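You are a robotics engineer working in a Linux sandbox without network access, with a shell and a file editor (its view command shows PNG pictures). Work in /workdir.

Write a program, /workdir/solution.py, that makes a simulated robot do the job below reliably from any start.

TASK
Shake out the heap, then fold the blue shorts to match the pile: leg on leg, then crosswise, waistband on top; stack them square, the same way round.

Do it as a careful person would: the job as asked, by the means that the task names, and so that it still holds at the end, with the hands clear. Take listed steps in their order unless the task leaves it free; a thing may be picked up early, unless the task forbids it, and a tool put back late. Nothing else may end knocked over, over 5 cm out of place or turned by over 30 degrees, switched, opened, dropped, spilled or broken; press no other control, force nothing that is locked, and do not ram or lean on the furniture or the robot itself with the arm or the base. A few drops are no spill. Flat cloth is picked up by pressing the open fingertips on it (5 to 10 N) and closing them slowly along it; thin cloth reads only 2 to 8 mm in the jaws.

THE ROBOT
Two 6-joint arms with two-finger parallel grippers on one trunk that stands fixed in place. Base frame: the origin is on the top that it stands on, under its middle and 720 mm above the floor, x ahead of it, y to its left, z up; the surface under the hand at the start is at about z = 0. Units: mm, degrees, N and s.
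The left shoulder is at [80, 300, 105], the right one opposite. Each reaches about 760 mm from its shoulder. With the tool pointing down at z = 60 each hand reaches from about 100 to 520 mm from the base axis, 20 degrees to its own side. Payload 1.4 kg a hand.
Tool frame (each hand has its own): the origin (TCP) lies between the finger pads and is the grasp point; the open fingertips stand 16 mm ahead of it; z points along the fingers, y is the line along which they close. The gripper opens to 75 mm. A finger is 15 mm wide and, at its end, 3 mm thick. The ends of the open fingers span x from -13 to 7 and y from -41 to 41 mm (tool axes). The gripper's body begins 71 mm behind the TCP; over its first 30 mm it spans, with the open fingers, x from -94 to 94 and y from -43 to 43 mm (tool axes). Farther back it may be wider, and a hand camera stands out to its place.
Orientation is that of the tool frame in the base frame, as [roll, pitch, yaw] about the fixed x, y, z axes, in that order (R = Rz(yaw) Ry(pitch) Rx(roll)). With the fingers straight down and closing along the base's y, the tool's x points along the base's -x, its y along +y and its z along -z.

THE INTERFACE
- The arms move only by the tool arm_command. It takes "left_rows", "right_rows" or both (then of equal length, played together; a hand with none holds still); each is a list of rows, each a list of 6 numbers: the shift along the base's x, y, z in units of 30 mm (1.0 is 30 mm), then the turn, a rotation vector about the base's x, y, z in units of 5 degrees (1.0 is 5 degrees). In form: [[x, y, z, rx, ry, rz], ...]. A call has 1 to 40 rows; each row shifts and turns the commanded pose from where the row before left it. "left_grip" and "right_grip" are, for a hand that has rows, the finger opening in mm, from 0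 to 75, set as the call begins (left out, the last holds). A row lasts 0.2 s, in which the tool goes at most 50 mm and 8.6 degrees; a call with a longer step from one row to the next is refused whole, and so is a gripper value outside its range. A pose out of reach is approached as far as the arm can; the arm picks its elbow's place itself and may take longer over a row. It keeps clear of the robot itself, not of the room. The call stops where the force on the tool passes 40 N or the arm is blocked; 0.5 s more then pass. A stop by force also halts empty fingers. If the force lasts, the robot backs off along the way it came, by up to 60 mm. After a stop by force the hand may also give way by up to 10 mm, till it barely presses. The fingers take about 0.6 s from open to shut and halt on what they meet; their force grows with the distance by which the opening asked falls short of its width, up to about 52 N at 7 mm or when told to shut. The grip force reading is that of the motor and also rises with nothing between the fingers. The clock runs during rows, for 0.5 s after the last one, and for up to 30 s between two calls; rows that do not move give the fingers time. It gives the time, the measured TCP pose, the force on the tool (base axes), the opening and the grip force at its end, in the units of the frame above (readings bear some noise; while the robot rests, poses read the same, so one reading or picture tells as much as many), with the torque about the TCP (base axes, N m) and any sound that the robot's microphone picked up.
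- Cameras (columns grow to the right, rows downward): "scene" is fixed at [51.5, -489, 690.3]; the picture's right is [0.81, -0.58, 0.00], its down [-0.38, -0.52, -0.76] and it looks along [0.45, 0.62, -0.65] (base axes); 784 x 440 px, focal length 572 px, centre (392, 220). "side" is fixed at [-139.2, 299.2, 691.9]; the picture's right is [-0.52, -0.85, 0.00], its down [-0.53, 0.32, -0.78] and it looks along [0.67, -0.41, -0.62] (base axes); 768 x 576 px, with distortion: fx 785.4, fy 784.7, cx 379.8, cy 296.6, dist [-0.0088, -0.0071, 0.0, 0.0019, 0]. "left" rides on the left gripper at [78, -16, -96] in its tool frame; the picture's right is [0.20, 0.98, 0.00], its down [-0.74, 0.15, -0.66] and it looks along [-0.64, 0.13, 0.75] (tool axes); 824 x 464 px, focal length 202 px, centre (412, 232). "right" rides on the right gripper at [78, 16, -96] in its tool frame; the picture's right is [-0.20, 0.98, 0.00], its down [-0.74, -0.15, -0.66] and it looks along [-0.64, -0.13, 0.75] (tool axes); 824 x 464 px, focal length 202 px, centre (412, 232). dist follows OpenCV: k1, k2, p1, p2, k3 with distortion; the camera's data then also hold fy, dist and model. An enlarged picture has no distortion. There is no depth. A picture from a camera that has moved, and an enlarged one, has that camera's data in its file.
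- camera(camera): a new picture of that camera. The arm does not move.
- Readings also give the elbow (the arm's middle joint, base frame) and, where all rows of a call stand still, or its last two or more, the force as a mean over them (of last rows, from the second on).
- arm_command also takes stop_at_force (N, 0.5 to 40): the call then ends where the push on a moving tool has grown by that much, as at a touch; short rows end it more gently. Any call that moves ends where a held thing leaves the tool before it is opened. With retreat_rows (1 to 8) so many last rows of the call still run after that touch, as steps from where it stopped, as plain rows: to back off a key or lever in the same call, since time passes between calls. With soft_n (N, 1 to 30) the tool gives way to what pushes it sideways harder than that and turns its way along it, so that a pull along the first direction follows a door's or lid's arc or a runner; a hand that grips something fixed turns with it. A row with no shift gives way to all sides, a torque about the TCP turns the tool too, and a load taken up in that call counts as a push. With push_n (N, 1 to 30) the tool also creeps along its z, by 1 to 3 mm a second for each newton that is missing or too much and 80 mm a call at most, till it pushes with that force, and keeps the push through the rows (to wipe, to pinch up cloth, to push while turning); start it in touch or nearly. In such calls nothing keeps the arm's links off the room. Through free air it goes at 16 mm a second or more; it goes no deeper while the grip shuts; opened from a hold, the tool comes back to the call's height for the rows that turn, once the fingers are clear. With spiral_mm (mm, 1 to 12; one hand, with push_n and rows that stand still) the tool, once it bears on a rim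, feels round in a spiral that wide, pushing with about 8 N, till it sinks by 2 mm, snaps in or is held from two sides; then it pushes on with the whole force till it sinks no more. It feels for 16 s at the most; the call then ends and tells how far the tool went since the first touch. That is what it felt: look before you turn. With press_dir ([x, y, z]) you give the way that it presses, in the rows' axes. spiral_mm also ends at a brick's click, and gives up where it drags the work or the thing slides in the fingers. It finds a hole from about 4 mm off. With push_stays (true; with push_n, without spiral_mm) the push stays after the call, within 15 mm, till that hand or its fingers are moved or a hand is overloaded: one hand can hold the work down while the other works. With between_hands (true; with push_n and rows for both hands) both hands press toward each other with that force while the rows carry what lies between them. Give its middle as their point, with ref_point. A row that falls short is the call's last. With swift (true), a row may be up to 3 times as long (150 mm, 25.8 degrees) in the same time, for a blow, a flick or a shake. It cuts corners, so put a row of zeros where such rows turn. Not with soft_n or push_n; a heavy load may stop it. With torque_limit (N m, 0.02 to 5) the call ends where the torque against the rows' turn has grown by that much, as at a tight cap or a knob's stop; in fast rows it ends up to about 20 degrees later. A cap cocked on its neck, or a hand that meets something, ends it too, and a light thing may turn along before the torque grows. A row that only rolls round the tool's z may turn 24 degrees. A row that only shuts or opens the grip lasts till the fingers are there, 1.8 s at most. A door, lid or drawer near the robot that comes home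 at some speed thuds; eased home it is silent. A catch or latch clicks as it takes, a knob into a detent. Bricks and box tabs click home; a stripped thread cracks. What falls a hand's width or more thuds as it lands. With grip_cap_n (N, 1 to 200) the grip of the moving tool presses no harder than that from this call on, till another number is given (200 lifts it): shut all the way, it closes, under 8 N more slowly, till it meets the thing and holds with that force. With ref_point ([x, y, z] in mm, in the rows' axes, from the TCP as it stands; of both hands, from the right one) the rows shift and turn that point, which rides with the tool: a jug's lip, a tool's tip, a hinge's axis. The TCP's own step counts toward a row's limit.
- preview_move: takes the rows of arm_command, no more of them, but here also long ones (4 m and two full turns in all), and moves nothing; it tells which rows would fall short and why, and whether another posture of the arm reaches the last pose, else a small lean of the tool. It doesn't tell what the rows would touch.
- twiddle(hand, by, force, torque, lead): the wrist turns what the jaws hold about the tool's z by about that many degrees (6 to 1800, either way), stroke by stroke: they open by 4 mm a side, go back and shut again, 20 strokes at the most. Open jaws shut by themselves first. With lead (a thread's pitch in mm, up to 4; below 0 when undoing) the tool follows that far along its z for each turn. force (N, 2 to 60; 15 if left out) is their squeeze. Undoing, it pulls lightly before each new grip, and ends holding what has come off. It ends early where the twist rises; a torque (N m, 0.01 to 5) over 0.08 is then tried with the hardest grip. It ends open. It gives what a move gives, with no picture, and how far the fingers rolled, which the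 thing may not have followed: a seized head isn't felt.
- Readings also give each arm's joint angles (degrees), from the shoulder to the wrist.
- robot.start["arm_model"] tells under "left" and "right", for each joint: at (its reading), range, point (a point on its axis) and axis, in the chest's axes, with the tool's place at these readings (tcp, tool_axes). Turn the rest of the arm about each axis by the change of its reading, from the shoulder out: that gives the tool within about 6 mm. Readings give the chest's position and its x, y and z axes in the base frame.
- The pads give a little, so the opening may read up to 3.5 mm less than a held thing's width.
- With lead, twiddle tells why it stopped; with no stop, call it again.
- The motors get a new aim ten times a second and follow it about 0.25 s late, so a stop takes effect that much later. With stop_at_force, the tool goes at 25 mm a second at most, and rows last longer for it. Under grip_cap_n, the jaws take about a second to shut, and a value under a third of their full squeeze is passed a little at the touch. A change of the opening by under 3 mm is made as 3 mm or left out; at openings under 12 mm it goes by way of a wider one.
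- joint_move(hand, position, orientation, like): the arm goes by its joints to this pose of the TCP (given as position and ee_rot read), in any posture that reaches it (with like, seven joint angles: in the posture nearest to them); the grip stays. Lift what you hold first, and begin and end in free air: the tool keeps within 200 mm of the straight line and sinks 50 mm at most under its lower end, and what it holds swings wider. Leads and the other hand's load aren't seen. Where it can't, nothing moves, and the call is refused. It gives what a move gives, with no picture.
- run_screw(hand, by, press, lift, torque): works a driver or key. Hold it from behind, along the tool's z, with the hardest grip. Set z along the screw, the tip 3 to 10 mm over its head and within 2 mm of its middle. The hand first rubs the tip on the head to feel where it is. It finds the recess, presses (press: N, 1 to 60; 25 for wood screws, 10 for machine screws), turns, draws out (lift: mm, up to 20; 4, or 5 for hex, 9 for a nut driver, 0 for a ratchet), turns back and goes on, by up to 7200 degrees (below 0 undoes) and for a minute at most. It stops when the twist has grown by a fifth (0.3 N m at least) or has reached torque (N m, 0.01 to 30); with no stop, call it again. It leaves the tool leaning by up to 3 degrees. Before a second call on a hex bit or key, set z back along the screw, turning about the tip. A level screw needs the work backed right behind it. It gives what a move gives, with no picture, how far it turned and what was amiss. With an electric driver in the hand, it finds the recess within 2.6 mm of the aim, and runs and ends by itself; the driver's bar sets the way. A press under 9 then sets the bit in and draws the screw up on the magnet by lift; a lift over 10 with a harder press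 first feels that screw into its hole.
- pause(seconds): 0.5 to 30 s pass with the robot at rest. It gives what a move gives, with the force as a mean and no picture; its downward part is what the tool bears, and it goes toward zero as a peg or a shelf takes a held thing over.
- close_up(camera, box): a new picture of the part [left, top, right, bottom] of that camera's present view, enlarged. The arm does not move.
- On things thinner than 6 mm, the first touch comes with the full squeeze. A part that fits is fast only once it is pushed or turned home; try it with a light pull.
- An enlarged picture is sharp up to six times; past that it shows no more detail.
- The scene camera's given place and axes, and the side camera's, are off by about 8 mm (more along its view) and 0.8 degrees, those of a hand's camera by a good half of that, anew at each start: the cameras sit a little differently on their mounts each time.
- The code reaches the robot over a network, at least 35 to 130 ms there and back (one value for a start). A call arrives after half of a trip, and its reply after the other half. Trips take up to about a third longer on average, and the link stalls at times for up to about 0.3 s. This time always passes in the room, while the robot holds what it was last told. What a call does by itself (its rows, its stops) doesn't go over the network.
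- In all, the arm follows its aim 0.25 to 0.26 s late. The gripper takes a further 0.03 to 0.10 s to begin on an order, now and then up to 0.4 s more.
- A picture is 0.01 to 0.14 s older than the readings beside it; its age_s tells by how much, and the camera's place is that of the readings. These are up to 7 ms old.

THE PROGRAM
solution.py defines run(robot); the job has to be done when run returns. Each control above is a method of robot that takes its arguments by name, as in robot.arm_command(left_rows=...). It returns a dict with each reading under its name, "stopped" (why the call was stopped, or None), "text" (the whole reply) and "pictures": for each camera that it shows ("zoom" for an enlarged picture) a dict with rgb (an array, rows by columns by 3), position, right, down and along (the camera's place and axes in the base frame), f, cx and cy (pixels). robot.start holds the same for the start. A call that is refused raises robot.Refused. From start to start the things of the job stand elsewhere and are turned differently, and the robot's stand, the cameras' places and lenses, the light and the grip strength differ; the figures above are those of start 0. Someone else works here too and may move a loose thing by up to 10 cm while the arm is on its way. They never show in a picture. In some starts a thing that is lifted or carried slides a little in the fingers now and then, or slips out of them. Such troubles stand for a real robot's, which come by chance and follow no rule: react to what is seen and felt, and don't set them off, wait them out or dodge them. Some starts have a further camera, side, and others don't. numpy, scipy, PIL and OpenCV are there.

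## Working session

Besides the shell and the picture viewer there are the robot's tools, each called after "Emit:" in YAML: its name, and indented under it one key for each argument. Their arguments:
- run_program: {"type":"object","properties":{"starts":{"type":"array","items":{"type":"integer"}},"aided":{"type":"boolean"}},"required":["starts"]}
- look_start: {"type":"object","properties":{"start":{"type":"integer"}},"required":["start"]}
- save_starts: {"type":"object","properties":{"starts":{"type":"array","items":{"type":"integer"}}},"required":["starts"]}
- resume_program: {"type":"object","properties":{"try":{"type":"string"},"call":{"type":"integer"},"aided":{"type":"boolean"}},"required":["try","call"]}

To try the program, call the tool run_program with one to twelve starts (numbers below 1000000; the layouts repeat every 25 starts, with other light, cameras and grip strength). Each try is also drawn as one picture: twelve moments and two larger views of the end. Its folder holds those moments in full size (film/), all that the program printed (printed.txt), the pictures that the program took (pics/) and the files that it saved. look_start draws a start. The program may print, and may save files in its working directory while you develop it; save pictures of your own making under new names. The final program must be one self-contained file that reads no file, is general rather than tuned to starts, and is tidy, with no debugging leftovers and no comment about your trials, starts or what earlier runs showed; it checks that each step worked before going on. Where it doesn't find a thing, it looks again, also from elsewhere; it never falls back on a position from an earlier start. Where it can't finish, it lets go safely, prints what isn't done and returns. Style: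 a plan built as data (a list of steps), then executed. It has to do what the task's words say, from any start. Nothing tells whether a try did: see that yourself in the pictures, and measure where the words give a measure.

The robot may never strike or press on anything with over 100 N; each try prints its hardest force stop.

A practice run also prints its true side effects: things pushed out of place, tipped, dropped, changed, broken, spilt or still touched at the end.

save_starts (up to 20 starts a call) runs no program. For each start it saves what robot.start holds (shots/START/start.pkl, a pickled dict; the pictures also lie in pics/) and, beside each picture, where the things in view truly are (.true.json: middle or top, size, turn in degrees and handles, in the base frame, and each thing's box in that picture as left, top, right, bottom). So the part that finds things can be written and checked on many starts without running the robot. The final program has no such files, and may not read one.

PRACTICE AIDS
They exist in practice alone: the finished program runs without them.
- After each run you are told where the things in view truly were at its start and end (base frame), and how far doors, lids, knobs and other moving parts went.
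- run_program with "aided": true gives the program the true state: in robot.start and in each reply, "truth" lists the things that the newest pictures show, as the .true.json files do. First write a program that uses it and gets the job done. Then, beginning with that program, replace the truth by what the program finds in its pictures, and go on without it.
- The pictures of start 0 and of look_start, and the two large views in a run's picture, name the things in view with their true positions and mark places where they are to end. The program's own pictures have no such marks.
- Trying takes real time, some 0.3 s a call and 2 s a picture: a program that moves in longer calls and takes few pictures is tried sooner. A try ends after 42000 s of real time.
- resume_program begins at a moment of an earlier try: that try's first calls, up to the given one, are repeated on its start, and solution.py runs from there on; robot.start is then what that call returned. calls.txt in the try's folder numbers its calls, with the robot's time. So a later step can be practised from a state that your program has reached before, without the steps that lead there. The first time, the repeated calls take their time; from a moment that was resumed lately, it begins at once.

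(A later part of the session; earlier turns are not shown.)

View /workdir/view/a.jpg

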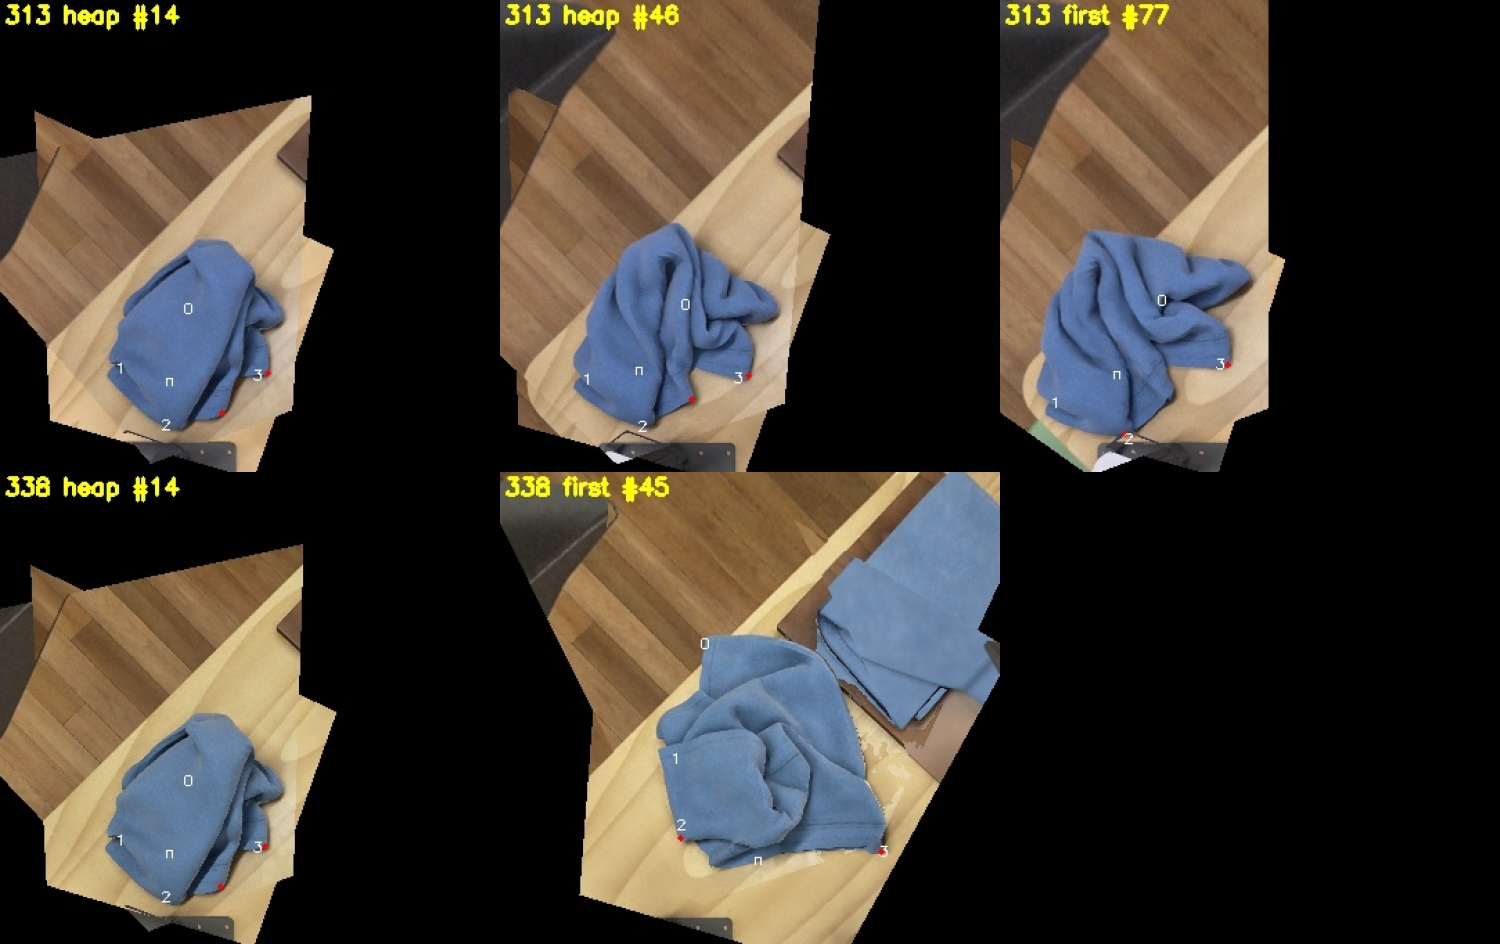

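```bash
cd /workdir && wc -l src/*.py dev/exp.py && cat src/h_job.py
```

```text
   58 src/a_head.py
  317 src/b_arms.py
  163 src/c_pics.py
  124 src/d_cal.py
   58 src/e_eyes.py
  168 src/f_shapes.py
  130 src/g_hands.py
  306 src/h_job.py
   31 dev/exp.py
 1355 total
# ---------------------------------------------------------------------------- the job

FOLD = (266.0, 257.0)  # from the waistband's edge to the crosswise pinches: outside, and inside
SHORT = WAIST - 62     # with less between the hands than this, an end of the waistband is loose
# Ways, as (x, z), to lay hanging shorts down: stretched out, or with a pleat to keep the hems near.
STRETCHED = [(330, 190), (250, 70), (190, 14)]
PLEATED = [(360, 335), (275, 320), (285, 280), (380, 195), (255, 105), (180, 62), (178, 14)]


class Job:
    """The steps of the job. Each ends with a look at the shorts, to see that it worked."""

    def __init__(self, robot):
        self.arms = Arms(robot)
        self.eyes = Eyes(robot, self.arms)
        self.hands = Hands(self.arms, self.eyes)
        self.pile = self.pile_view = None  # the frame of the pile's top shorts, and a view of them
        self.desk = self.grid = None       # the frame and the cells of the place beside the pile
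        self.barred = self.view = None     # the cells that the pile covers; the shorts as last seen
        self.waist_near = False            # whether they lie with their waistband toward the robot
        self.taut = WAIST                  # their span between the hands when they last hung
        self.fuller = 0                    # the hand that then held more layers
        self.join = 0.0                    # how far to the left their legs should meet

    def find_pile(self, pictures):
        grid = Grid((250, -100), (500, 700), 3.0)
        shorts = self.view is not None and grown(filled(grid, self.view.outline), 5)
        view = View(grid, pictures, 40, shorts)
        pile, overlap = fit(view, FOLDED)
        log("pile", pile, overlap)
        if overlap < 0.8:
            raise Trouble("the pile is not in view")
        self.pile, self.pile_view = pile, view
        self.arms.planner.bumps[2:] = [(pile.place(MIDDLE), 180, 45)]

    def survey(self):
        pictures = self.eyes.survey()
        self.find_pile(pictures)
        self.desk = Frame(np.array([0, np.clip(self.pile.place(MIDDLE)[1] + 410, -40, 175)]), 0)
        self.grid = Grid(self.desk.place([400, 0]), (340, 360), 2.0)
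        self.barred = grown(filled(self.grid, self.pile.place(FOLDED)), 14)
        self.see(pictures[-2:])

    def see(self, pictures):
        line = View(self.grid, pictures, barred=self.barred).outline
        box = np.array([at(point, z) for point in line[::5] for z in (0, 40)])
        self.view = View(self.grid, [self.eyes.enlarged(p, box) for p in pictures],
                         barred=self.barred)

    def look(self):
        try:
            self.see(self.eyes.look(LOOKS[0]))
        except Trouble:
            self.see(self.eyes.look(LOOKS[1]))

    def hang(self, span, shakes):
        """Holds the shorts up, draws them taut and shakes them; gives the span that it took."""
        hands, y = self.hands, self.desk.origin[1]
        hands.carry([hands.both([330, self.arms.tips()[:, 1].mean(), 300],
                                (hands.span() + span) / 2), hands.both([400, y, 560], span)], 60)
        while hands.span() > span - 25 and span < 560:
            span += 40
            hands.carry([hands.both([400, y, 560], span)])
        hands.shake(hands.both([400, y, 560], span), shakes, (50, 0, -90))
        self.taut, self.fuller = hands.span(), int(self.arms.width(1) > self.arms.width(0))
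        log("span", round(span), round(self.taut))
        return span

    def lay(self, way, aslant=0):
        """Lays the hanging shorts along a way, moving to the right by twice aslant as they land."""
        y = self.desk.origin[1]
        self.hands.carry([
            self.hands.both([x, y + aslant * np.interp(z, (14, 190, 470), (-1, 1, 0)), z],
                            self.taut + 12) for x, z in [(620, 470), (480, 380), *way]], 45)

    def lay_end_out(self):
        """Lays the shorts down so that the waistband's end trails out of the fuller hand."""
        side = 1 - 2 * self.fuller
        self.lay(STRETCHED, 45 * side)
        self.hands.carry([moved({self.fuller: self.arms.aim(self.fuller)}, [0, -60 * side, 0])])
        self.hands.release()
        self.waist_near = True
        self.look()

    def lay_down(self):
        """Lays down what a hand still holds, with the held place toward the robot."""
        hands, tips = self.hands, self.arms.tips()
        hands.held = {h: place for h, place in hands.held.items() if self.arms.width(h) > 0.8}
        if any(tips[h, 2] > 70 for h in hands.held):
            self.waist_near = False
            y = self.desk.origin[1] + sum(120 * (2 * h - 1) for h in hands.held)
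            span = hands.span() if len(hands.held) == 2 else 300
            hands.twist = {0: -130, 1: -50}
            top = hands.both([380, y, 620], span)
            hands.carry([hands.both(at(tips.mean(0), max(300, tips[0, 2])), span), top], 50)
            hands.shake(top, 2, (50, 0, -90))
            way = [(600, 500), (480, 400), *PLEATED[:4], (230, 50), (195, 14)]
            hands.carry([hands.both([x, y, z], span) for x, z in way], 45)
        hands.release()

    def let_go(self, troubles):
        """Frees the hands, as gently as it can; tells whether it could."""
        for way in (self.lay_down, self.hands.release, self.hands.release):
            try:
                way()
                return True
            except troubles as trouble:
                print(f"Could not put the shorts down: {trouble}.")
        return False

    def look_again(self):
        if self.view is not None and not np.allclose(self.arms.q, LOOKS[0]):
            self.look()

    def shake_out(self):
        hands = self.hands
        (corner, outward), (pleat, forth) = heap_holds(self.view)
        self.draw("heap", [corner, pleat])  # log
        hands.pinch(self.view, {0: Pinch(pleat - 12 * forth, heading(forth), 38,
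                                         lean=-0.35 * forth)}, lift=9)
        aside = self.arms.aim(0).point + at(40 * along(heading(forth) - 50), 0)
        aside[:2] += max(0, 175 - aside[0]) * np.array([1, 0.3])  # clear of the arm's own foot
        hands.carry([{0: replace(self.arms.aim(0), point=aside, lean=(0, -0.4))}], 30)
        hands.pinch(self.view, {1: Pinch(corner - 18 * outward, heading(outward), 50,
                                         lean=-0.3 * outward)})
        # The pleat is held double: turned like this, its loose end points away from the shorts.
        hands.twist = {0: -135, 1: np.clip(wrap(self.arms.aim(1).yaw), -60, 60) - 90}
        self.hang(290, 3)
        self.fuller = 0
        self.lay_end_out()

    def spread(self):
        hands = self.hands
        if self.waist_near:
            tips = waist_corners(self.view, self.desk)
            band = tips[1 - self.fuller] - tips[self.fuller]
            if self.taut < SHORT and norm(band) < self.taut + 25:
                # An end that has stayed bunched falls open if the waistband is held beside it.
                tips[self.fuller] += unit(band) * min(110, WAIST - norm(band), norm(band) - 130)
            ends = [(tip, -90) for tip in tips]
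        else:
            ends = waistband_ends(self.view, hands.last)
        self.draw("first", [e[0] for e in ends])  # log
        hands.pinch(self.view, {h: Pinch(Frame(tip, way).place([8 - 16 * h, 10]), way, 40)
                                for h, (tip, way) in enumerate(ends)})
        span = self.hang(hands.span() + 70, 3)
        if self.taut < SHORT:
            self.lay_end_out()
            raise Trouble("the hands held only a part of the waistband")
        self.lay(STRETCHED)
        self.peek()  # log
        self.hang(span, 2)
        self.lay(PLEATED)
        hands.release()
        self.waist_near, self.join = self.taut < WAIST + 15, 0.0
        self.look()
        if not self.waist_near:
            raise Trouble("the hands did not hold the waistband")

    def pair_legs(self):
        """Lays the legs' inner corners so close together that one pinch takes both."""
        for most in (25, 27, 32, 40):
            left, right = self.desk.place(inner_hem_corners(self.view, self.desk, self.join))
            log("hems", left, right)
            if abs(left - right)[0] < 20 and norm(left - right) < most:
                return
            self.join = self.desk.local(right)[1]
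            self.draw("pair", [left, right])  # log
            self.hands.pinch(self.view, {0: Pinch(left + [-16, 22], -75, 40)}, lift=20)
            self.hands.carry([moved({0: self.arms.aim(0)}, at(right - left + [0, 9], -8))])
            self.arms.settle([0], 4, 1)
            self.hands.release(30)
            self.look()
        raise Trouble("the legs do not stay side by side")

    def fold_lengthwise(self):
        hands = self.hands
        middle = waist_middle(self.view, *waist_corners(self.view, self.desk))
        left, right = self.desk.place(inner_hem_corners(self.view, self.desk, self.join))
        self.draw("MI", [middle, left, right])  # log
        hands.pinch(self.view, {
            0: Pinch(middle + [52, 0], 0, 60, 120, least=3.5),
            1: Pinch((left + right) / 2 - [24, 0], heading(left - right + [0, 60]) - 90, 75, 70,
                     least=2.85)})
        self.waist_near = False
        tips, y, span = self.arms.tips(), self.desk.origin[1] + 25, 400
        top = hands.both([390, y, 390], span)
        hands.carry([hands.both([370, tips[:, 1].mean(), 200], hands.span() + 50,
                                heading(tips[0] - tips[1]) % 360 - 25),
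                     hands.both([380, y, 330], span - 35, 120), top], 50)
        hands.shake(top, 2, (30, 0, -60))
        log("span", round(hands.span()))
        span = min(span, hands.span() + 12)
        # The table is known to reach as far out as the line of the pile's far side.
        depth = (FOLDED[1, 0] - self.pile.local(self.desk.origin)[0]) / along(self.pile.angle)[0]
        lane = Frame(self.desk.place([np.clip(depth - 235, 215, 250), -25]), 12)
        hands.carry([hands.both(at(lane.place([x, 0]), z), span, 102, (0.8, 0.1))
                     for x, z in [(390, 300), (390, 150), (90, 100), (0, 14)]], 45)
        hands.release(25, [(-35, -7, 8)] * 2)
        self.look()
        self.draw("half")  # log
        log("overlap", fit(self.view, HALVED, [-78])[1])
        if fit(self.view, HALVED, [-78])[1] < 0.855:
            raise Trouble("the legs do not lie on each other")

    def check_pile(self):
        if bared(self.eyes.take(1), self.pile_view, self.pile.place(MIDDLE)) > 400:
            self.find_pile(self.eyes.look(LOOKS[2]) + self.eyes.look(LOOKS[1]))

    def fold_onto_pile(self):
        hands, pile = self.hands, self.pile
        shorts, overlap = fit(self.view, HALVED, [-78])
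        cloth = shorts.local(self.view.points)
        outer, inner = (cloth[abs(cloth[:, 0] - x) < 10, 1] for x in FOLD)
        ends = shorts.place(np.c_[FOLD, [outer.max() - 32, inner.min() + 38]])
        log("halved", round(shorts.angle), round(overlap, 2), cloth.min(0), cloth.max(0))
        # The fingers on the waistband's side stand still, so that its layers stay together.
        hands.pinch(self.view, {h: Pinch(ends[h], shorts.angle + 80, 75, roll, least=3.0,
                                         drift=-40 * along(shorts.angle - 10), either_way=False)
                                for h, roll in enumerate((-106, -144))})
        grips = shorts.local(np.array([hands.held[0], hands.held[1]]))
        (length, side), span = grips.mean(0) + [-1, -10], norm(grips[0] - grips[1]) - 5
        angle = 90 + (heading(grips[0] - grips[1]) - 90) * 2 / 3
        log("grips", grips.round().tolist(), round(span), round(hands.span()))

        taut = span + 48  # slack between the hands would let the hems curl inward

        def over_pile(ahead, z, span=taut, lean=1.8):
            aims = hands.both(at(pile.place([ahead, side]), z), span, pile.angle + angle)
            aims[0].lean = lean * along(pile.angle + 28)
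            return aims

        first = next(s for s in range(10, 200, 5)
                     if norm(pile.place([s - 15, grips[1, 1]]) - BASES[1, :2]) > 132)
        between = self.desk.place([300, -240])
        hands.carry([hands.both(at(ends.mean(0), 110), taut, shorts.angle + angle),
                     hands.both(at(ends.mean(0), 340), taut, shorts.angle + angle + 10),
                     hands.both(at(between, length + 115), taut, pile.angle + 70),
                     over_pile(first + 10, length + 95)], 45)
        self.peek()  # log
        log("span", round(hands.span()), self.arms.q[0].round(), (self.arms.body(self.arms.q)[1][0] @ [-95, 0, 29]).round())
        way = [(first, length + 50), (first + 5, length - 10), (first + 75, length - 40),
               (length - 30, 105, taut, 0.3), (length, 66, span, 0)]
        hands.carry([over_pile(*stop) for stop in way], 30)
        self.arms.settle((0, 1), 3, 2)
        self.tips_placed = pile.local(self.arms.tips())  # log
        log("placed", first, pile.local(self.arms.tips()).round().tolist(), self.arms.tips()[:, 2].round())
        hands.release(30, [at(reach * along(pile.angle), 22) for reach in (0, 20)])

    def check_stack(self):
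        grid = Grid(self.pile.place(MIDDLE), 230, 2.0, self.pile.angle)
        view = View(grid, self.eyes.look(LOOKS[1]) + self.eyes.look(LOOKS[2], [1]), 56)
        cloth, pile = self.pile.local(view.points), self.pile.local(self.pile_view.points)
        off = np.r_[cloth.min(0) - pile.min(0), cloth.max(0) - pile.max(0)]
        log("edges", cloth.min(0).round(), cloth.max(0).round(), off.round())
        if abs(off).max() > 25:
            raise Trouble(f"an edge of the shorts lies {abs(off).max():.0f} mm from the pile's")


# ---------------------------------------------------------------------------- the plan

@dataclass
class Step:
    name: str
    action: object
    back: int = 0   # how far to go back if it fails twice, or after taking the cloth up
    tries: int = 4


PLAN = [
    Step("find the pile and the heap", Job.survey, tries=2),
    Step("shake out the heap", Job.shake_out, back=-1),
    Step("spread the shorts by their waistband", Job.spread),
    Step("lay the legs side by side", Job.pair_legs, back=1, tries=3),
    Step("fold leg on leg", Job.fold_lengthwise, back=2, tries=3),
    Step("see where the pile is", Job.check_pile, tries=2),
    Step("fold crosswise onto the pile", Job.fold_onto_pile, back=4, tries=3),
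    Step("have the stack square", Job.check_stack, tries=1),
]
TIME_LIMIT = 700  # s


def run(robot):
    carry_out(Job(robot), PLAN, (Trouble, robot.Refused))


def carry_out(job, plan, troubles):
    index, failed, failures = 0, False, [0] * len(plan)
    while index < len(plan):
        step, lifts = plan[index], job.hands.lifts
        try:
            if failed:
                job.look_again()
            step.action(job)
            index, failed = index + 1, False
        except troubles as trouble:
            print(f"Could not {step.name}: {trouble}.")
            log("TROUBLE", step.name, trouble)
            failed, failures[index] = True, failures[index] + 1
            spent = failures[index] >= step.tries or job.arms.reading["time_s"] > TIME_LIMIT
            if not job.let_go(troubles) or spent:
                print("Not done: " + "; ".join(step.name for step in plan[index:]) + ".")
                return
            if job.hands.lifts > lifts or failures[index] > 1:
                index -= step.back
    print("The shorts lie folded on the pile.")
```

```bash
cd /workdir && cat dev/exp.py && cat src/g_hands.py && cat dev/mk.sh dev/build.py
```

```text
from core import *
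from spy import *
def show(g,rgb): return np.ascontiguousarray(rgb[::-1,::-1,::-1])
def px(g,p): return (2*g.half-g.cells(p))[...,::-1].round().astype(np.int32)
class Exp(Job):
    def __init__(s,robot): s.r=Spy(robot); s.k=0; super().__init__(s.r)
    def draw(s,name,pts=(),polys=(),v=None):
        v=v or s.view; g=v.grid; A=[p.sample(g.raised(v.z)) for p in v.pictures]; w=np.array([ok*(1+(p.sort(g.raised(v.z))!=0))/(300+norm(g.points-p.place[:2])) for p,(c,ok) in zip(v.pictures,A)])
        im=show(g,np.choose(w.argmax(0)[...,None],[c for c,ok in A])*(w.max(0)>0)[...,None])
        for P in polys: cv2.polylines(im,[px(g,np.array(P))],True,(0,255,255),1)
        for p in pts: cv2.circle(im,tuple(int(c) for c in px(g,p)),2,(0,0,255),-1)
        if 'blue shorts' in s.r.truth:
            for i,p in enumerate(s.oc()): cv2.putText(im,'0123n'[i],tuple(int(c) for c in px(g,p)+[-3,4]),0,.35,(255,255,255),1)
        cv2.putText(im,f'{start_no()} {name} #{s.r.n}',(3,16),0,.55,(0,255,255),2); cv2.imwrite(f'v{s.k:02d}_{name}.jpg',im); s.k+=1
        pickle.dump((s.r.n,g.middle,g.half*g.cell,v.z,[(p.place,p.axes) for p in v.pictures]),open(f'v{s.k-1:02d}_{name}.pkl','wb'))
    def peek(s): s.r.camera(camera='scene')
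    def oc(s): t=s.r.truth['blue shorts']; return np.array(t['own_corners']+[t['neck']])
    def end(s):
        pics=s.eyes.look(LOOKS[2]); g=Grid(s.pile.place([136,145]),(204,216),1.2,s.pile.angle); v=View(g,[s.eyes.enlarged(pics[1],g.raised(50)[::20,::20].reshape(-1,3))],60); t=s.r.truth['folded shorts']; s.draw('end',[],[Frame(np.array(t['centre'][:2]),t['yaw']).place(np.array([[1,1],[1,-1],[-1,-1],[-1,1]])*t['size'][:2]/2)],v); log('end',np.c_[s.pile.local(s.oc()),s.oc()[:,2]].round().astype(int).tolist(),'quad',s.pile.local(np.array(s.r.truth['blue shorts']['corners'])).round().astype(int).tolist(),s.r.truth['blue shorts']['top_z']); return v
    def pat(s):
        A,H,P=s.arms,s.hands,s.pile; g=np.array(s.tips_placed)
        for pts in ({0:g[0]+[8,0],1:g[1]+[8,0]},{0:np.array([22,160.])}):
            c,q,aims,_=H.stance({h:Pinch(P.place(p),P.angle,40) for h,p in pts.items()},50); log('pat',round(c,1))
            if c>150: continue
            A.travel(A.planner.solve(q,moved(aims,80*UP)),dict.fromkeys(aims,40),clear=170); A.press(aims,4); log('patted',A.tips()[:,2].round()); A.carry([moved(aims,80*UP)])
        s.end()
    def resume(s,run,start):
        from data import Run
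        R=Run(run,start); R.survey(); e=s.eyes; e.errors=R.errors(); e.marks=R.marks; s.arms.planner.body=Body(R.q(0),e.errors[:,:6]); s.arms.q=LOOKS[0].copy(); s.arms.sent=LOOKS[0].copy()
        e.survey=lambda:[m.picture for m in R.marks]; see=s.see; s.see=lambda p:0; s.survey(); s.see=see
        P=[e.take(h) for h in(0,1)]; true_up([Landmarks(p) for p in P],e.marks); s.see(P)
# ---------------------------------------------------------------------------- handling cloth

@dataclass
class Pinch:
    point: np.ndarray
    ridge: float           # heading of the ridge that the jaws are to raise
    opening: float
    roll: float = 0.0      # by how much the wrist will have to roll afterwards
    lean: tuple = (0, 0)
    drift: tuple = (0, 0)  # how far the hand moves while the jaws shut
    least: float = 1.5     # what the jaws read at least when they have all the layers
    either_way: bool = True  # whether the hand may also face the other way along the ridge


def moved(aims, shift):
    return {h: replace(aim, point=aim.point + shift) for h, aim in aims.items()}


def drawn_back(aims, height):
    return {h: replace(aim, point=aim.point - height * at(aim.lean, -1)) for h, aim in aims.items()}


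class Hands:
    """Pinches, carries, shakes and lets go of cloth."""

    def __init__(self, arms, eyes):
        self.arms, self.eyes, self.planner = arms, eyes, arms.planner
        self.held = {}    # for each hand that holds cloth, where it took it
        self.twist = {}   # each hand's yaw against the line from the right hand to the left one
        self.lifts = 0    # how often the cloth has been taken up to be carried
        self.last = np.zeros(2)  # where it was last let go
        self.doubted = False     # the cells that it covered before it seemed to have moved

    def stance(self, pinches, z):
        """The cost, the posture and the aims of the best way to make these pinches."""
        kept = {h: self.arms.aim(h) for h in self.held if h not in pinches}
        rest = np.array([self.arms.q[h] if h in kept else PARKED[h] for h in (0, 1)])
        ways, turns = [], [(0, 180) if p.either_way else (0,) for p in pinches.values()]
        for tilt, *flips in itertools.product((0, 35), *turns):
            aims = {h: Aim(at(p.point, z), wrap(p.ridge + flip), 1, p.lean)
                    for (h, p), flip in zip(pinches.items(), flips)}
            q = self.planner.solve(self.planner.afresh(rest, aims, tilt), {**aims, **kept}, rest)
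            faults, wishes = self.planner.cost(q, aims)
            rolls = sum((max(0, abs(q[h, 5] + p.roll) - 90) / 15) ** 2 for h, p in pinches.items())
            ways.append((5 * faults + wishes + rolls, q, aims, kept))
        return min(ways, key=lambda way: way[0])

    def pinch(self, view, pinches, lift=40):
        arms = self.arms
        cost, q, aims, kept = self.stance(pinches, view.z - 3)
        log("pinch", round(cost, 1), q.round().tolist(), {h: (a.point.round(), round(a.yaw), round(facing(arms.body(q)[1][h]))) for h, a in aims.items()})
        if cost > 150:
            raise Trouble("the cloth is out of reach")
        arms.travel(self.planner.solve(q, {**kept, **drawn_back(aims, 55)}),
                    {h: float(p.opening) for h, p in pinches.items()})
        if not kept:
            self.check_place(view, pinches)
        arms.carry([{**kept, **drawn_back(aims, 25)}], 25, keep_bias=True)
        arms.settle(aims, 2, 2)
        if any(norm(arms.tips()[h] - aim.point) > 20 for h, aim in drawn_back(aims, 25).items()):
            raise Trouble("a hand did not get to the cloth")
        thin = aims
        for force in (7, 4, 4):
            arms.press(thin, force)
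            self.shut({h: pinches[h] for h in thin}, aims)
            log("TRY", force, {h: (pinches[h].least, round(pinches[h].opening), arms.width(h), arms.tips()[h] - aims[h].point) for h in thin})
            thin = {h: aims[h] for h in thin if arms.width(h) < pinches[h].least}
            if not thin:
                break
            arms.wait(1, {h: float(pinches[h].opening) for h in thin})
        self.held.update({h: arms.tips()[h, :2] for h in aims})
        if thin:
            self.release()
            raise Trouble("the jaws did not catch all of the cloth")
        lifted = {h: replace(aims[h], point=at(self.held[h], view.z + lift)) for h in aims}
        self.twist = {h: arms.aim(h).yaw - heading(np.subtract(*arms.tips())) for h in (0, 1)}
        self.lifts += lift > 30
        self.carry([{**kept, **lifted}], 30)

    def check_place(self, view, pinches):
        """Sees from close by that the cloth has not moved, unless a second look has shown that."""
        doubted, self.doubted = self.doubted, False
        if (view.cloth ^ doubted).sum() > 0.06 * view.cloth.sum():
            if any(bared(self.eyes.take(h), view, p.point) > 1200 for h, p in pinches.items()):
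                self.doubted = view.cloth
                raise Trouble("the cloth no longer lies where it was seen")

    def shut(self, pinches, aims):
        """Shuts the jaws slowly along the cloth, then squeezes it."""
        arms, grips = self.arms, dict.fromkeys(pinches, 0)
        goal = {h: replace(aims[h], point=aims[h].point + at(p.drift, 0))
                for h, p in pinches.items() if np.any(p.drift)}
        arms.play(arms.route([goal], 5) if goal else [arms.q], grips, grip_cap_n=25)
        arms.wait(1, grips, grip_cap_n=200)

    def check(self):
        for h in self.held:
            if not 0.8 < self.arms.width(h) < 40:
                raise Trouble(f"the {HANDS[h]} hand holds no cloth")

    def carry(self, stops, step=40):
        self.arms.carry(stops, step)
        self.check()

    def span(self):
        return norm(np.subtract(*self.arms.tips()))

    def both(self, middle, span, angle=90.0, lean=(0, 0)):
        """Aims for both hands, the left one lying at that heading from the right one."""
        half = at(along(angle) * span / 2, 0)
        return {h: Aim(middle + side * half, self.twist[h] + angle, lean=lean)
                for h, side in enumerate((1, -1))}

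    def shake(self, aims, times, stroke):
        top = self.arms.q
        low = self.planner.solve(top, moved(aims, stroke), rounds=15)
        self.arms.play([low, low, top, top] * times, swift=True)
        self.check()

    def release(self, opening=45, strokes=None):
        """Opens the jaws and lifts them, after a stroke that smooths out what they gathered."""
        aims, self.held = {h: self.arms.aim(h) for h in self.held}, {}
        if aims:
            self.last = np.mean([aim.point[:2] for aim in aims.values()], 0)
            self.arms.wait(1, dict.fromkeys(aims, opening))
            for h, stroke in enumerate(strokes or []):
                aims[h].point = aims[h].point + stroke
            self.arms.carry([aims, moved(aims, 65 * UP)], keep_bias=True)


for s in "$@"; do python3 dev/mock2.py $s; echo == $s; grep -v "camera\|shift\|pressed\|shut" /tmp/mock/log.txt | awk '/TROUBLE/{print;next} /^pinch/{if($2>6)print;next} {for(i=1;i<=NF;i++) if($i=="fault" && ($(i+1)>100 || $(i+3)>28)) print}' | sed 's/F\[0 0 0\]//g' | cut -c1-240; done
import glob,re,sys
src=''.join(open(f).read().rstrip('\n')+'\n\n\n' for f in sorted(glob.glob('/workdir/src/*.py')))
out=[l for l in src.rstrip('\n').split('\n') if not(re.match(r'\s*log\(',l) or l.rstrip().endswith('# log'))]
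for i,l in enumerate(out):
    if len(l)>100: print('long',i+1,len(l),l.strip()[:50])
s='\n'.join(out)+'\n'; compile(s,'solution.py','exec'); open(sys.argv[1] if len(sys.argv)>1 else '/workdir/solution.py','w').write(s); print(len(out),'lines')
```

```bash
cd /workdir && cat src/a_head.py src/b_arms.py
```

```text
"""Shake out a heap of shorts, fold them like those on the pile and stack them there.

Lengths are in mm and angles in degrees, in the robot's base frame. Hands are numbered:
0 is the left one and 1 the right one.
"""
import itertools
import re
from dataclasses import dataclass, replace

import cv2
import numpy as np
from scipy.spatial.distance import cdist
from scipy.spatial.transform import Rotation

HANDS = ("left", "right")
UP = np.array([0.0, 0.0, 1.0])


class Trouble(Exception):
    """A step did not work."""


def unit(v):
    v = np.asarray(v, float)
    return v / np.maximum(np.linalg.norm(v, axis=-1, keepdims=True), 1e-9)


def norm(v):
    return np.linalg.norm(v, axis=-1)


def wrap(angle):
    return (angle + 180) % 360 - 180


def heading(v):
    return np.degrees(np.arctan2(v[..., 1], v[..., 0]))


def along(angle):
    return np.stack([np.cos(np.radians(angle)), np.sin(np.radians(angle))], -1)


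def at(point, z):
    return np.array([point[0], point[1], z], float)


def spin(axis, angle):
    """Rotation matrices about the x (0), y (1) or z (2) axis."""
    c, s = np.cos(np.radians(angle)), np.sin(np.radians(angle))
    i, j = (axis + 1) % 3, (axis + 2) % 3
    turn = np.zeros(np.shape(angle) + (3, 3))
    turn[..., axis, axis] = 1
    turn[..., i, i] = turn[..., j, j] = c
    turn[..., j, i], turn[..., i, j] = s, -s
    return turn


# ---------------------------------------------------------------------------- the arms' geometry

BASES = np.array([[60.0, 300.0, 105.0], [60.0, -300.0, 105.0]])
JOINT_LOW = np.array([-145.0, -84.0, 30.0, -20.0, -55.0, -115.0])
JOINT_HIGH = np.array([145.0, 114.0, 170.0, 85.0, 55.0, 115.0])
JOINT_SPRING = np.radians([80.0, 80.0, 80.0, 10.0, 10.0, 10.0]) * 1000  # N mm a degree
FINGERTIP = 16.0
PARKED = np.array([[30, -10, 80, 80, 0, 0], [-30, -10, 80, 80, 0, 0]], float)
# Balls that wrap an arm: twelve along its links, then those of the hand in tool axes.
HAND_BALLS = np.array([[[-40, 30, -75], [-40, -30, -75], [-25, 30, -35], [-25, -30, -35],
                        [0, 30, 5], [0, -30, 5], [25, -8 * side, -90], [78, -16 * side, -96],
                        [-75, 0, -90]] for side in (1, -1)], float)
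BALL_RADII = np.array([45, 45, 35, 35, 58, 60, 48, 35, 40, 35, 54, 35,
                       35, 35, 20, 20, 10, 10, 12, 22, 20], float)
OFF_THE_TABLE = [4, 8, 9, 12, 13, 19, 20]


def skeleton(q):
    """Fingertip places, tool axes and ball centres for joint angles of shape (..., 2, 6)."""
    axes = spin(2, q[..., 0])
    shoulder = BASES + 20 * axes[..., 0]
    elbow = shoulder + 264 * (axes @ spin(1, q[..., 1]))[..., 2]
    wrist = elbow + 252.25 * (axes @ spin(1, q[..., 1] + q[..., 2] - 13.76))[..., 2]
    axes = axes @ spin(1, q[..., 1:4].sum(-1))
    knuckle = wrist + 74 * axes[..., 2]
    motor = knuckle - 50 * axes[..., 0]
    axes = axes @ spin(0, q[..., 4]) @ spin(2, q[..., 5])
    tcp = knuckle + 166.2 * axes[..., 2] + 43.95 * axes[..., 0]
    links = [0 * tcp + BASES - 70 * UP]
    links += [shoulder + (elbow - shoulder) * t for t in (0, 1 / 3, 2 / 3)]
    links += [elbow + (wrist - elbow) * t for t in (0, 0.25, 0.5, 0.75, 1)]
    links += [knuckle, motor, knuckle + 50 * axes[..., 2]]
    hand = tcp[..., None, :] + HAND_BALLS @ np.swapaxes(axes, -1, -2)
    return tcp + FINGERTIP * axes[..., 2], axes, np.concatenate([np.stack(links, -2), hand], -2)


class Body:
    """The arms as they truly stand, their joints being off from the readings by these errors.

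    The readings are zeroed so that they nearly give the hands' true places in the home posture.
    """

    def __init__(self, home, errors=0.0):
        self.home, self.errors = home, errors
        self.shift = 0.85 * (skeleton(home)[0] - skeleton(home + errors)[0])

    def __call__(self, q):
        tips, axes, balls = skeleton(q + self.errors)
        return tips + self.shift, axes, balls + self.shift[..., None, :]


def facing(axes):
    """The way a hand faces, away from its camera, once it is swung to point straight down."""
    return np.degrees(np.arctan2(-axes[..., 1, 0] - axes[..., 0, 1],
                                 axes[..., 1, 1] - axes[..., 0, 0]))


@dataclass
class Aim:
    """A place for the fingertips, and how the hand should stand there as far as it can."""
    point: np.ndarray
    yaw: float             # the way it faces; the jaws close across that
    level: float = 0.0     # 1 where the jaws may slant no more than the lean asks
    lean: tuple = (0, 0)   # the level part of the way that the fingers point


class Planner:
    """Finds joint angles for both arms that keep clear of the robot, the table and the pile."""

    def __init__(self, body):
        self.body = body
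        # Middle, radius and height of what stands on the table; at first the arms' own plates.
        self.bumps = [(base[:2], 110, 25) for base in BASES]

    def misfit(self, q, aims, near):
        """What is wrong with postures (n, 2, 6): the faults, and what is only less good."""
        tips, axes, balls = self.body(q)
        # The robot guards itself by the readings, so the arms are kept clear by those too.
        both = np.array([balls, skeleton(q)[2]])
        apart = norm(both[:, :, 0, 3:, None] - both[:, :, 1, None, 3:]).min(0)
        apart -= BALL_RADII[3:, None] + BALL_RADII[3:]
        own = norm(both[..., 9:, None, :] - both[..., None, :4, :]).min(0)
        own -= BALL_RADII[9:, None] + BALL_RADII[:4]
        pole = norm(both[..., :2]).min(0) - BALL_RADII
        out = ((balls[:, :, 9] - BASES)[..., :2] * along(q[..., 0])).sum(-1)
        body = balls[:, :, OFF_THE_TABLE]
        height = body[..., 2] - BALL_RADII[OFF_THE_TABLE]
        for middle, radius, top in self.bumps:
            height = height - top * np.clip((radius + 60 - norm(body[..., :2] - middle)) / 60, 0, 1)
        angles = np.array([q, q + self.body.errors])
        hinges = [3 * (JOINT_LOW - angles.min(0)), 3 * (angles.max(0) - JOINT_HIGH),
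                  0.3 * (38 - apart.min(1)), 0.3 * (38 - apart.min(2)), 0.3 * (38 - own.min(3)),
                  0.3 * (90 - pole), 38 - out, 0.05 * (75 - out), 0.5 * (16 - height)]
        faults = [np.maximum(h, 0).reshape(len(q), -1) for h in hinges]
        wishes = []
        for h in (0, 1):
            aim = aims.get(h)
            wishes.append((q[:, h] - near[h]) * (0.01 if aim else 0.1))
            if aim:
                slant = axes[:, h, None, :, 1] @ at(aim.lean, -1)
                faults += [tips[:, h] - aim.point, 40 * aim.level * slant]
                wishes += [2.5 * (axes[:, h, :, 2] - unit(at(aim.lean, -1))), q[:, h, 4:5] / 50,
                           (1.2 + 4 * aim.level) * (along(facing(axes[:, h])) - along(aim.yaw))]
        return np.hstack(faults), np.hstack(wishes)

    def solve(self, q, aims, near=None, rounds=8):
        """The best posture for the aims, from q on; a hand with no aim stays at near."""
        near = q if near is None else near
        probes = np.vstack([np.zeros(12), 0.02 * np.eye(12)]).reshape(13, 2, 6)
        for _ in range(rounds):
            r = np.hstack(self.misfit(q + probes, aims, near))
            slope = (r[1:] - r[0]) / 0.02
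            steps = [np.linalg.solve(slope @ slope.T + d * np.eye(12), -slope @ r[0])
                     for d in (0.001, 0.005, 0.03, 0.3, 5.0)]
            trials = q + np.reshape(steps, (-1, 2, 6))
            mend = np.linalg.solve(slope @ slope.T + 0.3 * np.eye(12), slope)
            mends = np.hstack(self.misfit(trials, aims, near)) @ mend.T
            trials = np.concatenate([trials, trials - mends.reshape(-1, 2, 6), [q]])
            costs = (np.hstack(self.misfit(trials, aims, near)) ** 2).sum(1)
            q = trials[costs.argmin()]
            if costs[-1] - costs.min() < 0.003:
                break
        return q

    def cost(self, q, aims):
        faults, wishes = self.misfit(q[None], aims, q)
        return (faults ** 2).sum(), (wishes ** 2).sum()

    def afresh(self, q, aims, tilt=0.0):
        """Like solve, but from where each aimed hand would stand alone, tilted outward so far."""
        guess = q.copy()
        for h, aim in aims.items():
            out, alone = aim.point[:2] - BASES[h, :2], PARKED.copy()
            far = np.clip(norm(out), 200, 600)
            roll = np.clip(wrap(heading(out) - aim.yaw), -110, 110)
            alone[h] = [heading(out), far / 6 - 25, 130 - far / 7, 70, 0, roll]
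            lean = np.add(aim.lean, np.tan(np.radians(tilt)) * unit(out))
            guess[h] = self.solve(alone, {h: replace(aim, lean=lean)})[h]
        return self.solve(guess, aims, rounds=25)


# ---------------------------------------------------------------------------- moving the arms

ADRIFT = 1.7  # a free hand at rest with more lag than this has a command other than reckoned
SHORTFALL = re.compile(r"(left|right) hand .*?row (\d+).*?short by ([\d.]+) mm and ([\d.]+) deg")


def eased(length, step):
    """Fractions of a way, one for each row, that start and end gently."""
    count = int(np.ceil(1.3 * length / step)) + 1
    t = np.arange(1, count + 1) / count
    return 0.4 * t + 0.6 * t * t * (3 - 2 * t)


class Arms:
    """Plays joint paths as rows, and makes up for the give in the joints."""

    def __init__(self, robot):
        self.robot, self.reading = robot, robot.start
        self.q = self.measured()      # where the arms are meant to be
        self.bias = np.zeros((2, 6))  # what is added to that in the commands
        self.sent = self.measured()   # where the commands stand
        self.planner = Planner(Body(self.q))

    @property
    def body(self):
        return self.planner.body

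    def measured(self):
        angles = np.array([self.reading[name + "_joint angles"] for name in HANDS])
        angles = np.delete(angles, 2, axis=1) - [0, 0, 0, 0, 90, 0]
        return angles * [[-1, 1, 1, 1, -1, -1], [1, 1, 1, 1, 1, 1]]

    def tips(self):
        return self.body(self.measured())[0]

    def width(self, h):
        return self.reading[HANDS[h] + "_grip_width"]

    def strain(self):
        return max(norm(self.reading[name + "_wrist_force"]) for name in HANDS)

    def aim(self, h):
        tips, axes, _ = self.body(self.q)
        return Aim(tips[h], facing(axes[h]))

    @staticmethod
    def rows(path):
        tips, axes, _ = skeleton(np.array(path))
        shifts = np.diff(tips - FINGERTIP * axes[..., 2], axis=0)
        turns = Rotation.from_matrix((axes[1:] @ np.swapaxes(axes[:-1], -1, -2)).reshape(-1, 3, 3))
        return np.dstack([shifts / 30, turns.as_rotvec(degrees=True).reshape(-1, 2, 3) / 5])

    @staticmethod
    def size(rows):
        """How long rows are, 1 being the longest plain row."""
        return np.maximum(norm(rows[..., :3]) / 1.63, norm(rows[..., 3:]) / 1.68).max(-1)

    def lag(self):
        """How far each hand is from its command, as a row's shift plus its turn."""
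        return norm(self.rows([self.sent, self.measured()]).reshape(2, 2, 3)).sum(1) + 1e-6

    def play(self, path, grips=None, bias=None, swift=False, **options):
        """Goes through the postures, one a row, while the bias fades to the one given."""
        bias = self.bias if bias is None else bias
        ahead = list(path + np.linspace(self.bias, bias, len(path) + 1)[1:])
        options.update({HANDS[h] + "_grip": width for h, width in (grips or {}).items()})
        self.q, self.bias, stops = path[-1], bias, 0
        while ahead:
            way, goals = [self.sent], [0]
            for i, q in enumerate(ahead):
                parts = int(self.size(self.rows([way[-1], q]))[0] / (2.7 if swift else 0.9)) + 1
                way += list(np.linspace(way[-1], q, parts + 1)[1:])
                goals += [i] * parts
            reached = goals[self.send(way[:41], options)]
            if not self.reading["stopped"]:
                ahead = ahead[reached + 1:]
                continue
            # An arm that only trailed too far behind is led on from where it has got to.
            self.sent, ahead, swift, stops = self.measured(), ahead[reached:], False, stops + 1
            if stops > 2 or "blocked" not in self.reading["stopped"] or self.strain() > 15:
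                self.q, self.bias = self.measured(), np.zeros((2, 6))
                raise Trouble(f"the arms were stopped ({self.reading['stopped']})")

    def send(self, way, options):
        """Makes one call of a way; gives the number of rows that it ran."""
        rows = self.rows(way)
        call = {name + "_rows": rows[:, h].tolist() for h, name in enumerate(HANDS)}
        if self.size(rows).max() > 1:
            call["swift"] = True
        self.reading = self.robot.arm_command(**call, **options)
        misses = SHORTFALL.findall(self.reading["text"])
        count = min((int(miss[1]) for miss in misses), default=len(rows))
        self.sent = way[count].copy()
        for name, _, mm, degrees in misses:
            h, short = HANDS.index(name), float(mm) / 30 + float(degrees) / 5
            self.sent[h] += (self.measured() - self.sent)[h] * short / max(short, self.lag()[h])
        return count

    def wait(self, rows=1, grips=None, **options):
        self.play([self.q] * rows, grips, **options)

    def travel(self, goal, grips=None, clear=130):
        """Takes empty hands to a posture, keeping the fingertips high on the way."""
        start = self.q

        def postures(t, lead):
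            shares = t[:, None] + np.outer(t * (1 - t), [lead, -lead])
            return start + (goal - start) * shares[..., None]

        # One arm goes ahead of the other where that keeps them farther apart.
        fine = np.linspace(0, 1, 21)
        lead = min((0, 0.5, -0.5, 1, -1), key=lambda lead: 30 * abs(lead) + (
            self.planner.misfit(postures(fine, lead), {}, start)[0] ** 2).sum())
        ends = self.body(np.array([start, goal]))[0]
        path = []
        for q in postures(eased(self.size(self.rows(postures(fine, lead))).sum(), 2.0), lead)[:-1]:
            tips, axes, _ = self.body(q)
            least = np.minimum(clear, (ends[..., 2] + 1.5 * norm((tips - ends)[..., :2])).min(0))
            aims = {h: Aim(at(tips[h], least[h]), facing(axes[h]), lean=axes[h, :2, 2])
                    for h in (0, 1) if tips[h, 2] < least[h] - 1}
            path.append(self.planner.solve(q, aims))
        self.play(path + [goal], grips, np.zeros((2, 6)), swift=True)
        if self.lag().max() > ADRIFT:
            self.wait()
            adrift = self.lag() > ADRIFT
            self.sent[adrift] = self.measured()[adrift]
            self.wait()

    def route(self, stops, step, q=None):
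        """Postures that take the fingertips straight from stop to stop, each {hand: Aim}."""
        q = near = self.q if q is None else q
        tips, axes, _ = self.body(q)
        hands = list(stops[0])
        first = {h: replace(stops[0][h], point=tips[h], yaw=facing(axes[h])) for h in hands}
        table = np.array([[np.r_[s[h].point, s[h].yaw, s[h].level, s[h].lean] for h in hands]
                          for s in [first] + stops])
        table[..., 3] = np.unwrap(table[..., 3], period=360, axis=0)
        legs = np.diff(table, axis=0)
        marks = np.r_[0, np.cumsum((norm(legs[..., :3]) + abs(legs[..., 3])).max(1) + 1e-6)]
        path = []
        for mark in eased(marks[-1], step) * marks[-1]:
            row = np.apply_along_axis(lambda v: np.interp(mark, marks, v), 0, table)
            aims = {h: Aim(v[:3], v[3], v[4] ** 4, v[5:]) for h, v in zip(hands, row)}
            near = np.array([q[h] if h in aims else near[h] for h in (0, 1)])
            q = self.planner.solve(q, aims, near)
            path.append(q)
        return path

    def carry(self, stops, step=40, grips=None, keep_bias=False):
        bias = self.bias.copy()
        if not keep_bias:
            bias[list(stops[0])] = 0
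        self.play(self.route(stops, step), grips, bias, swift=step > 40)

    def settle(self, hands, within=2.5, tries=3):
        """Leads the commands on until the hands have got to where they are meant to be."""
        for _ in range(tries):
            lag = self.q - self.measured()
            off = norm(self.tips() - self.body(self.q)[0]) + abs(lag[:, 3:5]).max(1)
            late = [h for h in hands if off[h] > within + 1]
            if not late or self.strain() > 12:
                return
            bias = self.bias.copy()
            bias[late] = np.clip(bias + lag, -6, 6)[late]
            self.play([self.q], bias=bias)

    def press(self, aims, force):
        """Sets the fingertips down, leading each joint on by what gives a push straight down."""
        path = self.route([aims], 15)
        nudged = path[-1] + np.eye(6)[:, None, :] * 0.1
        rise = (self.body(nudged)[0] - self.body(path[-1])[0])[..., 2].T / np.radians(0.1)
        bias = self.bias.copy()
        bias[list(aims)] -= (force * rise / JOINT_SPRING)[list(aims)]
        self.play(path + path[-1:], bias=bias)
```

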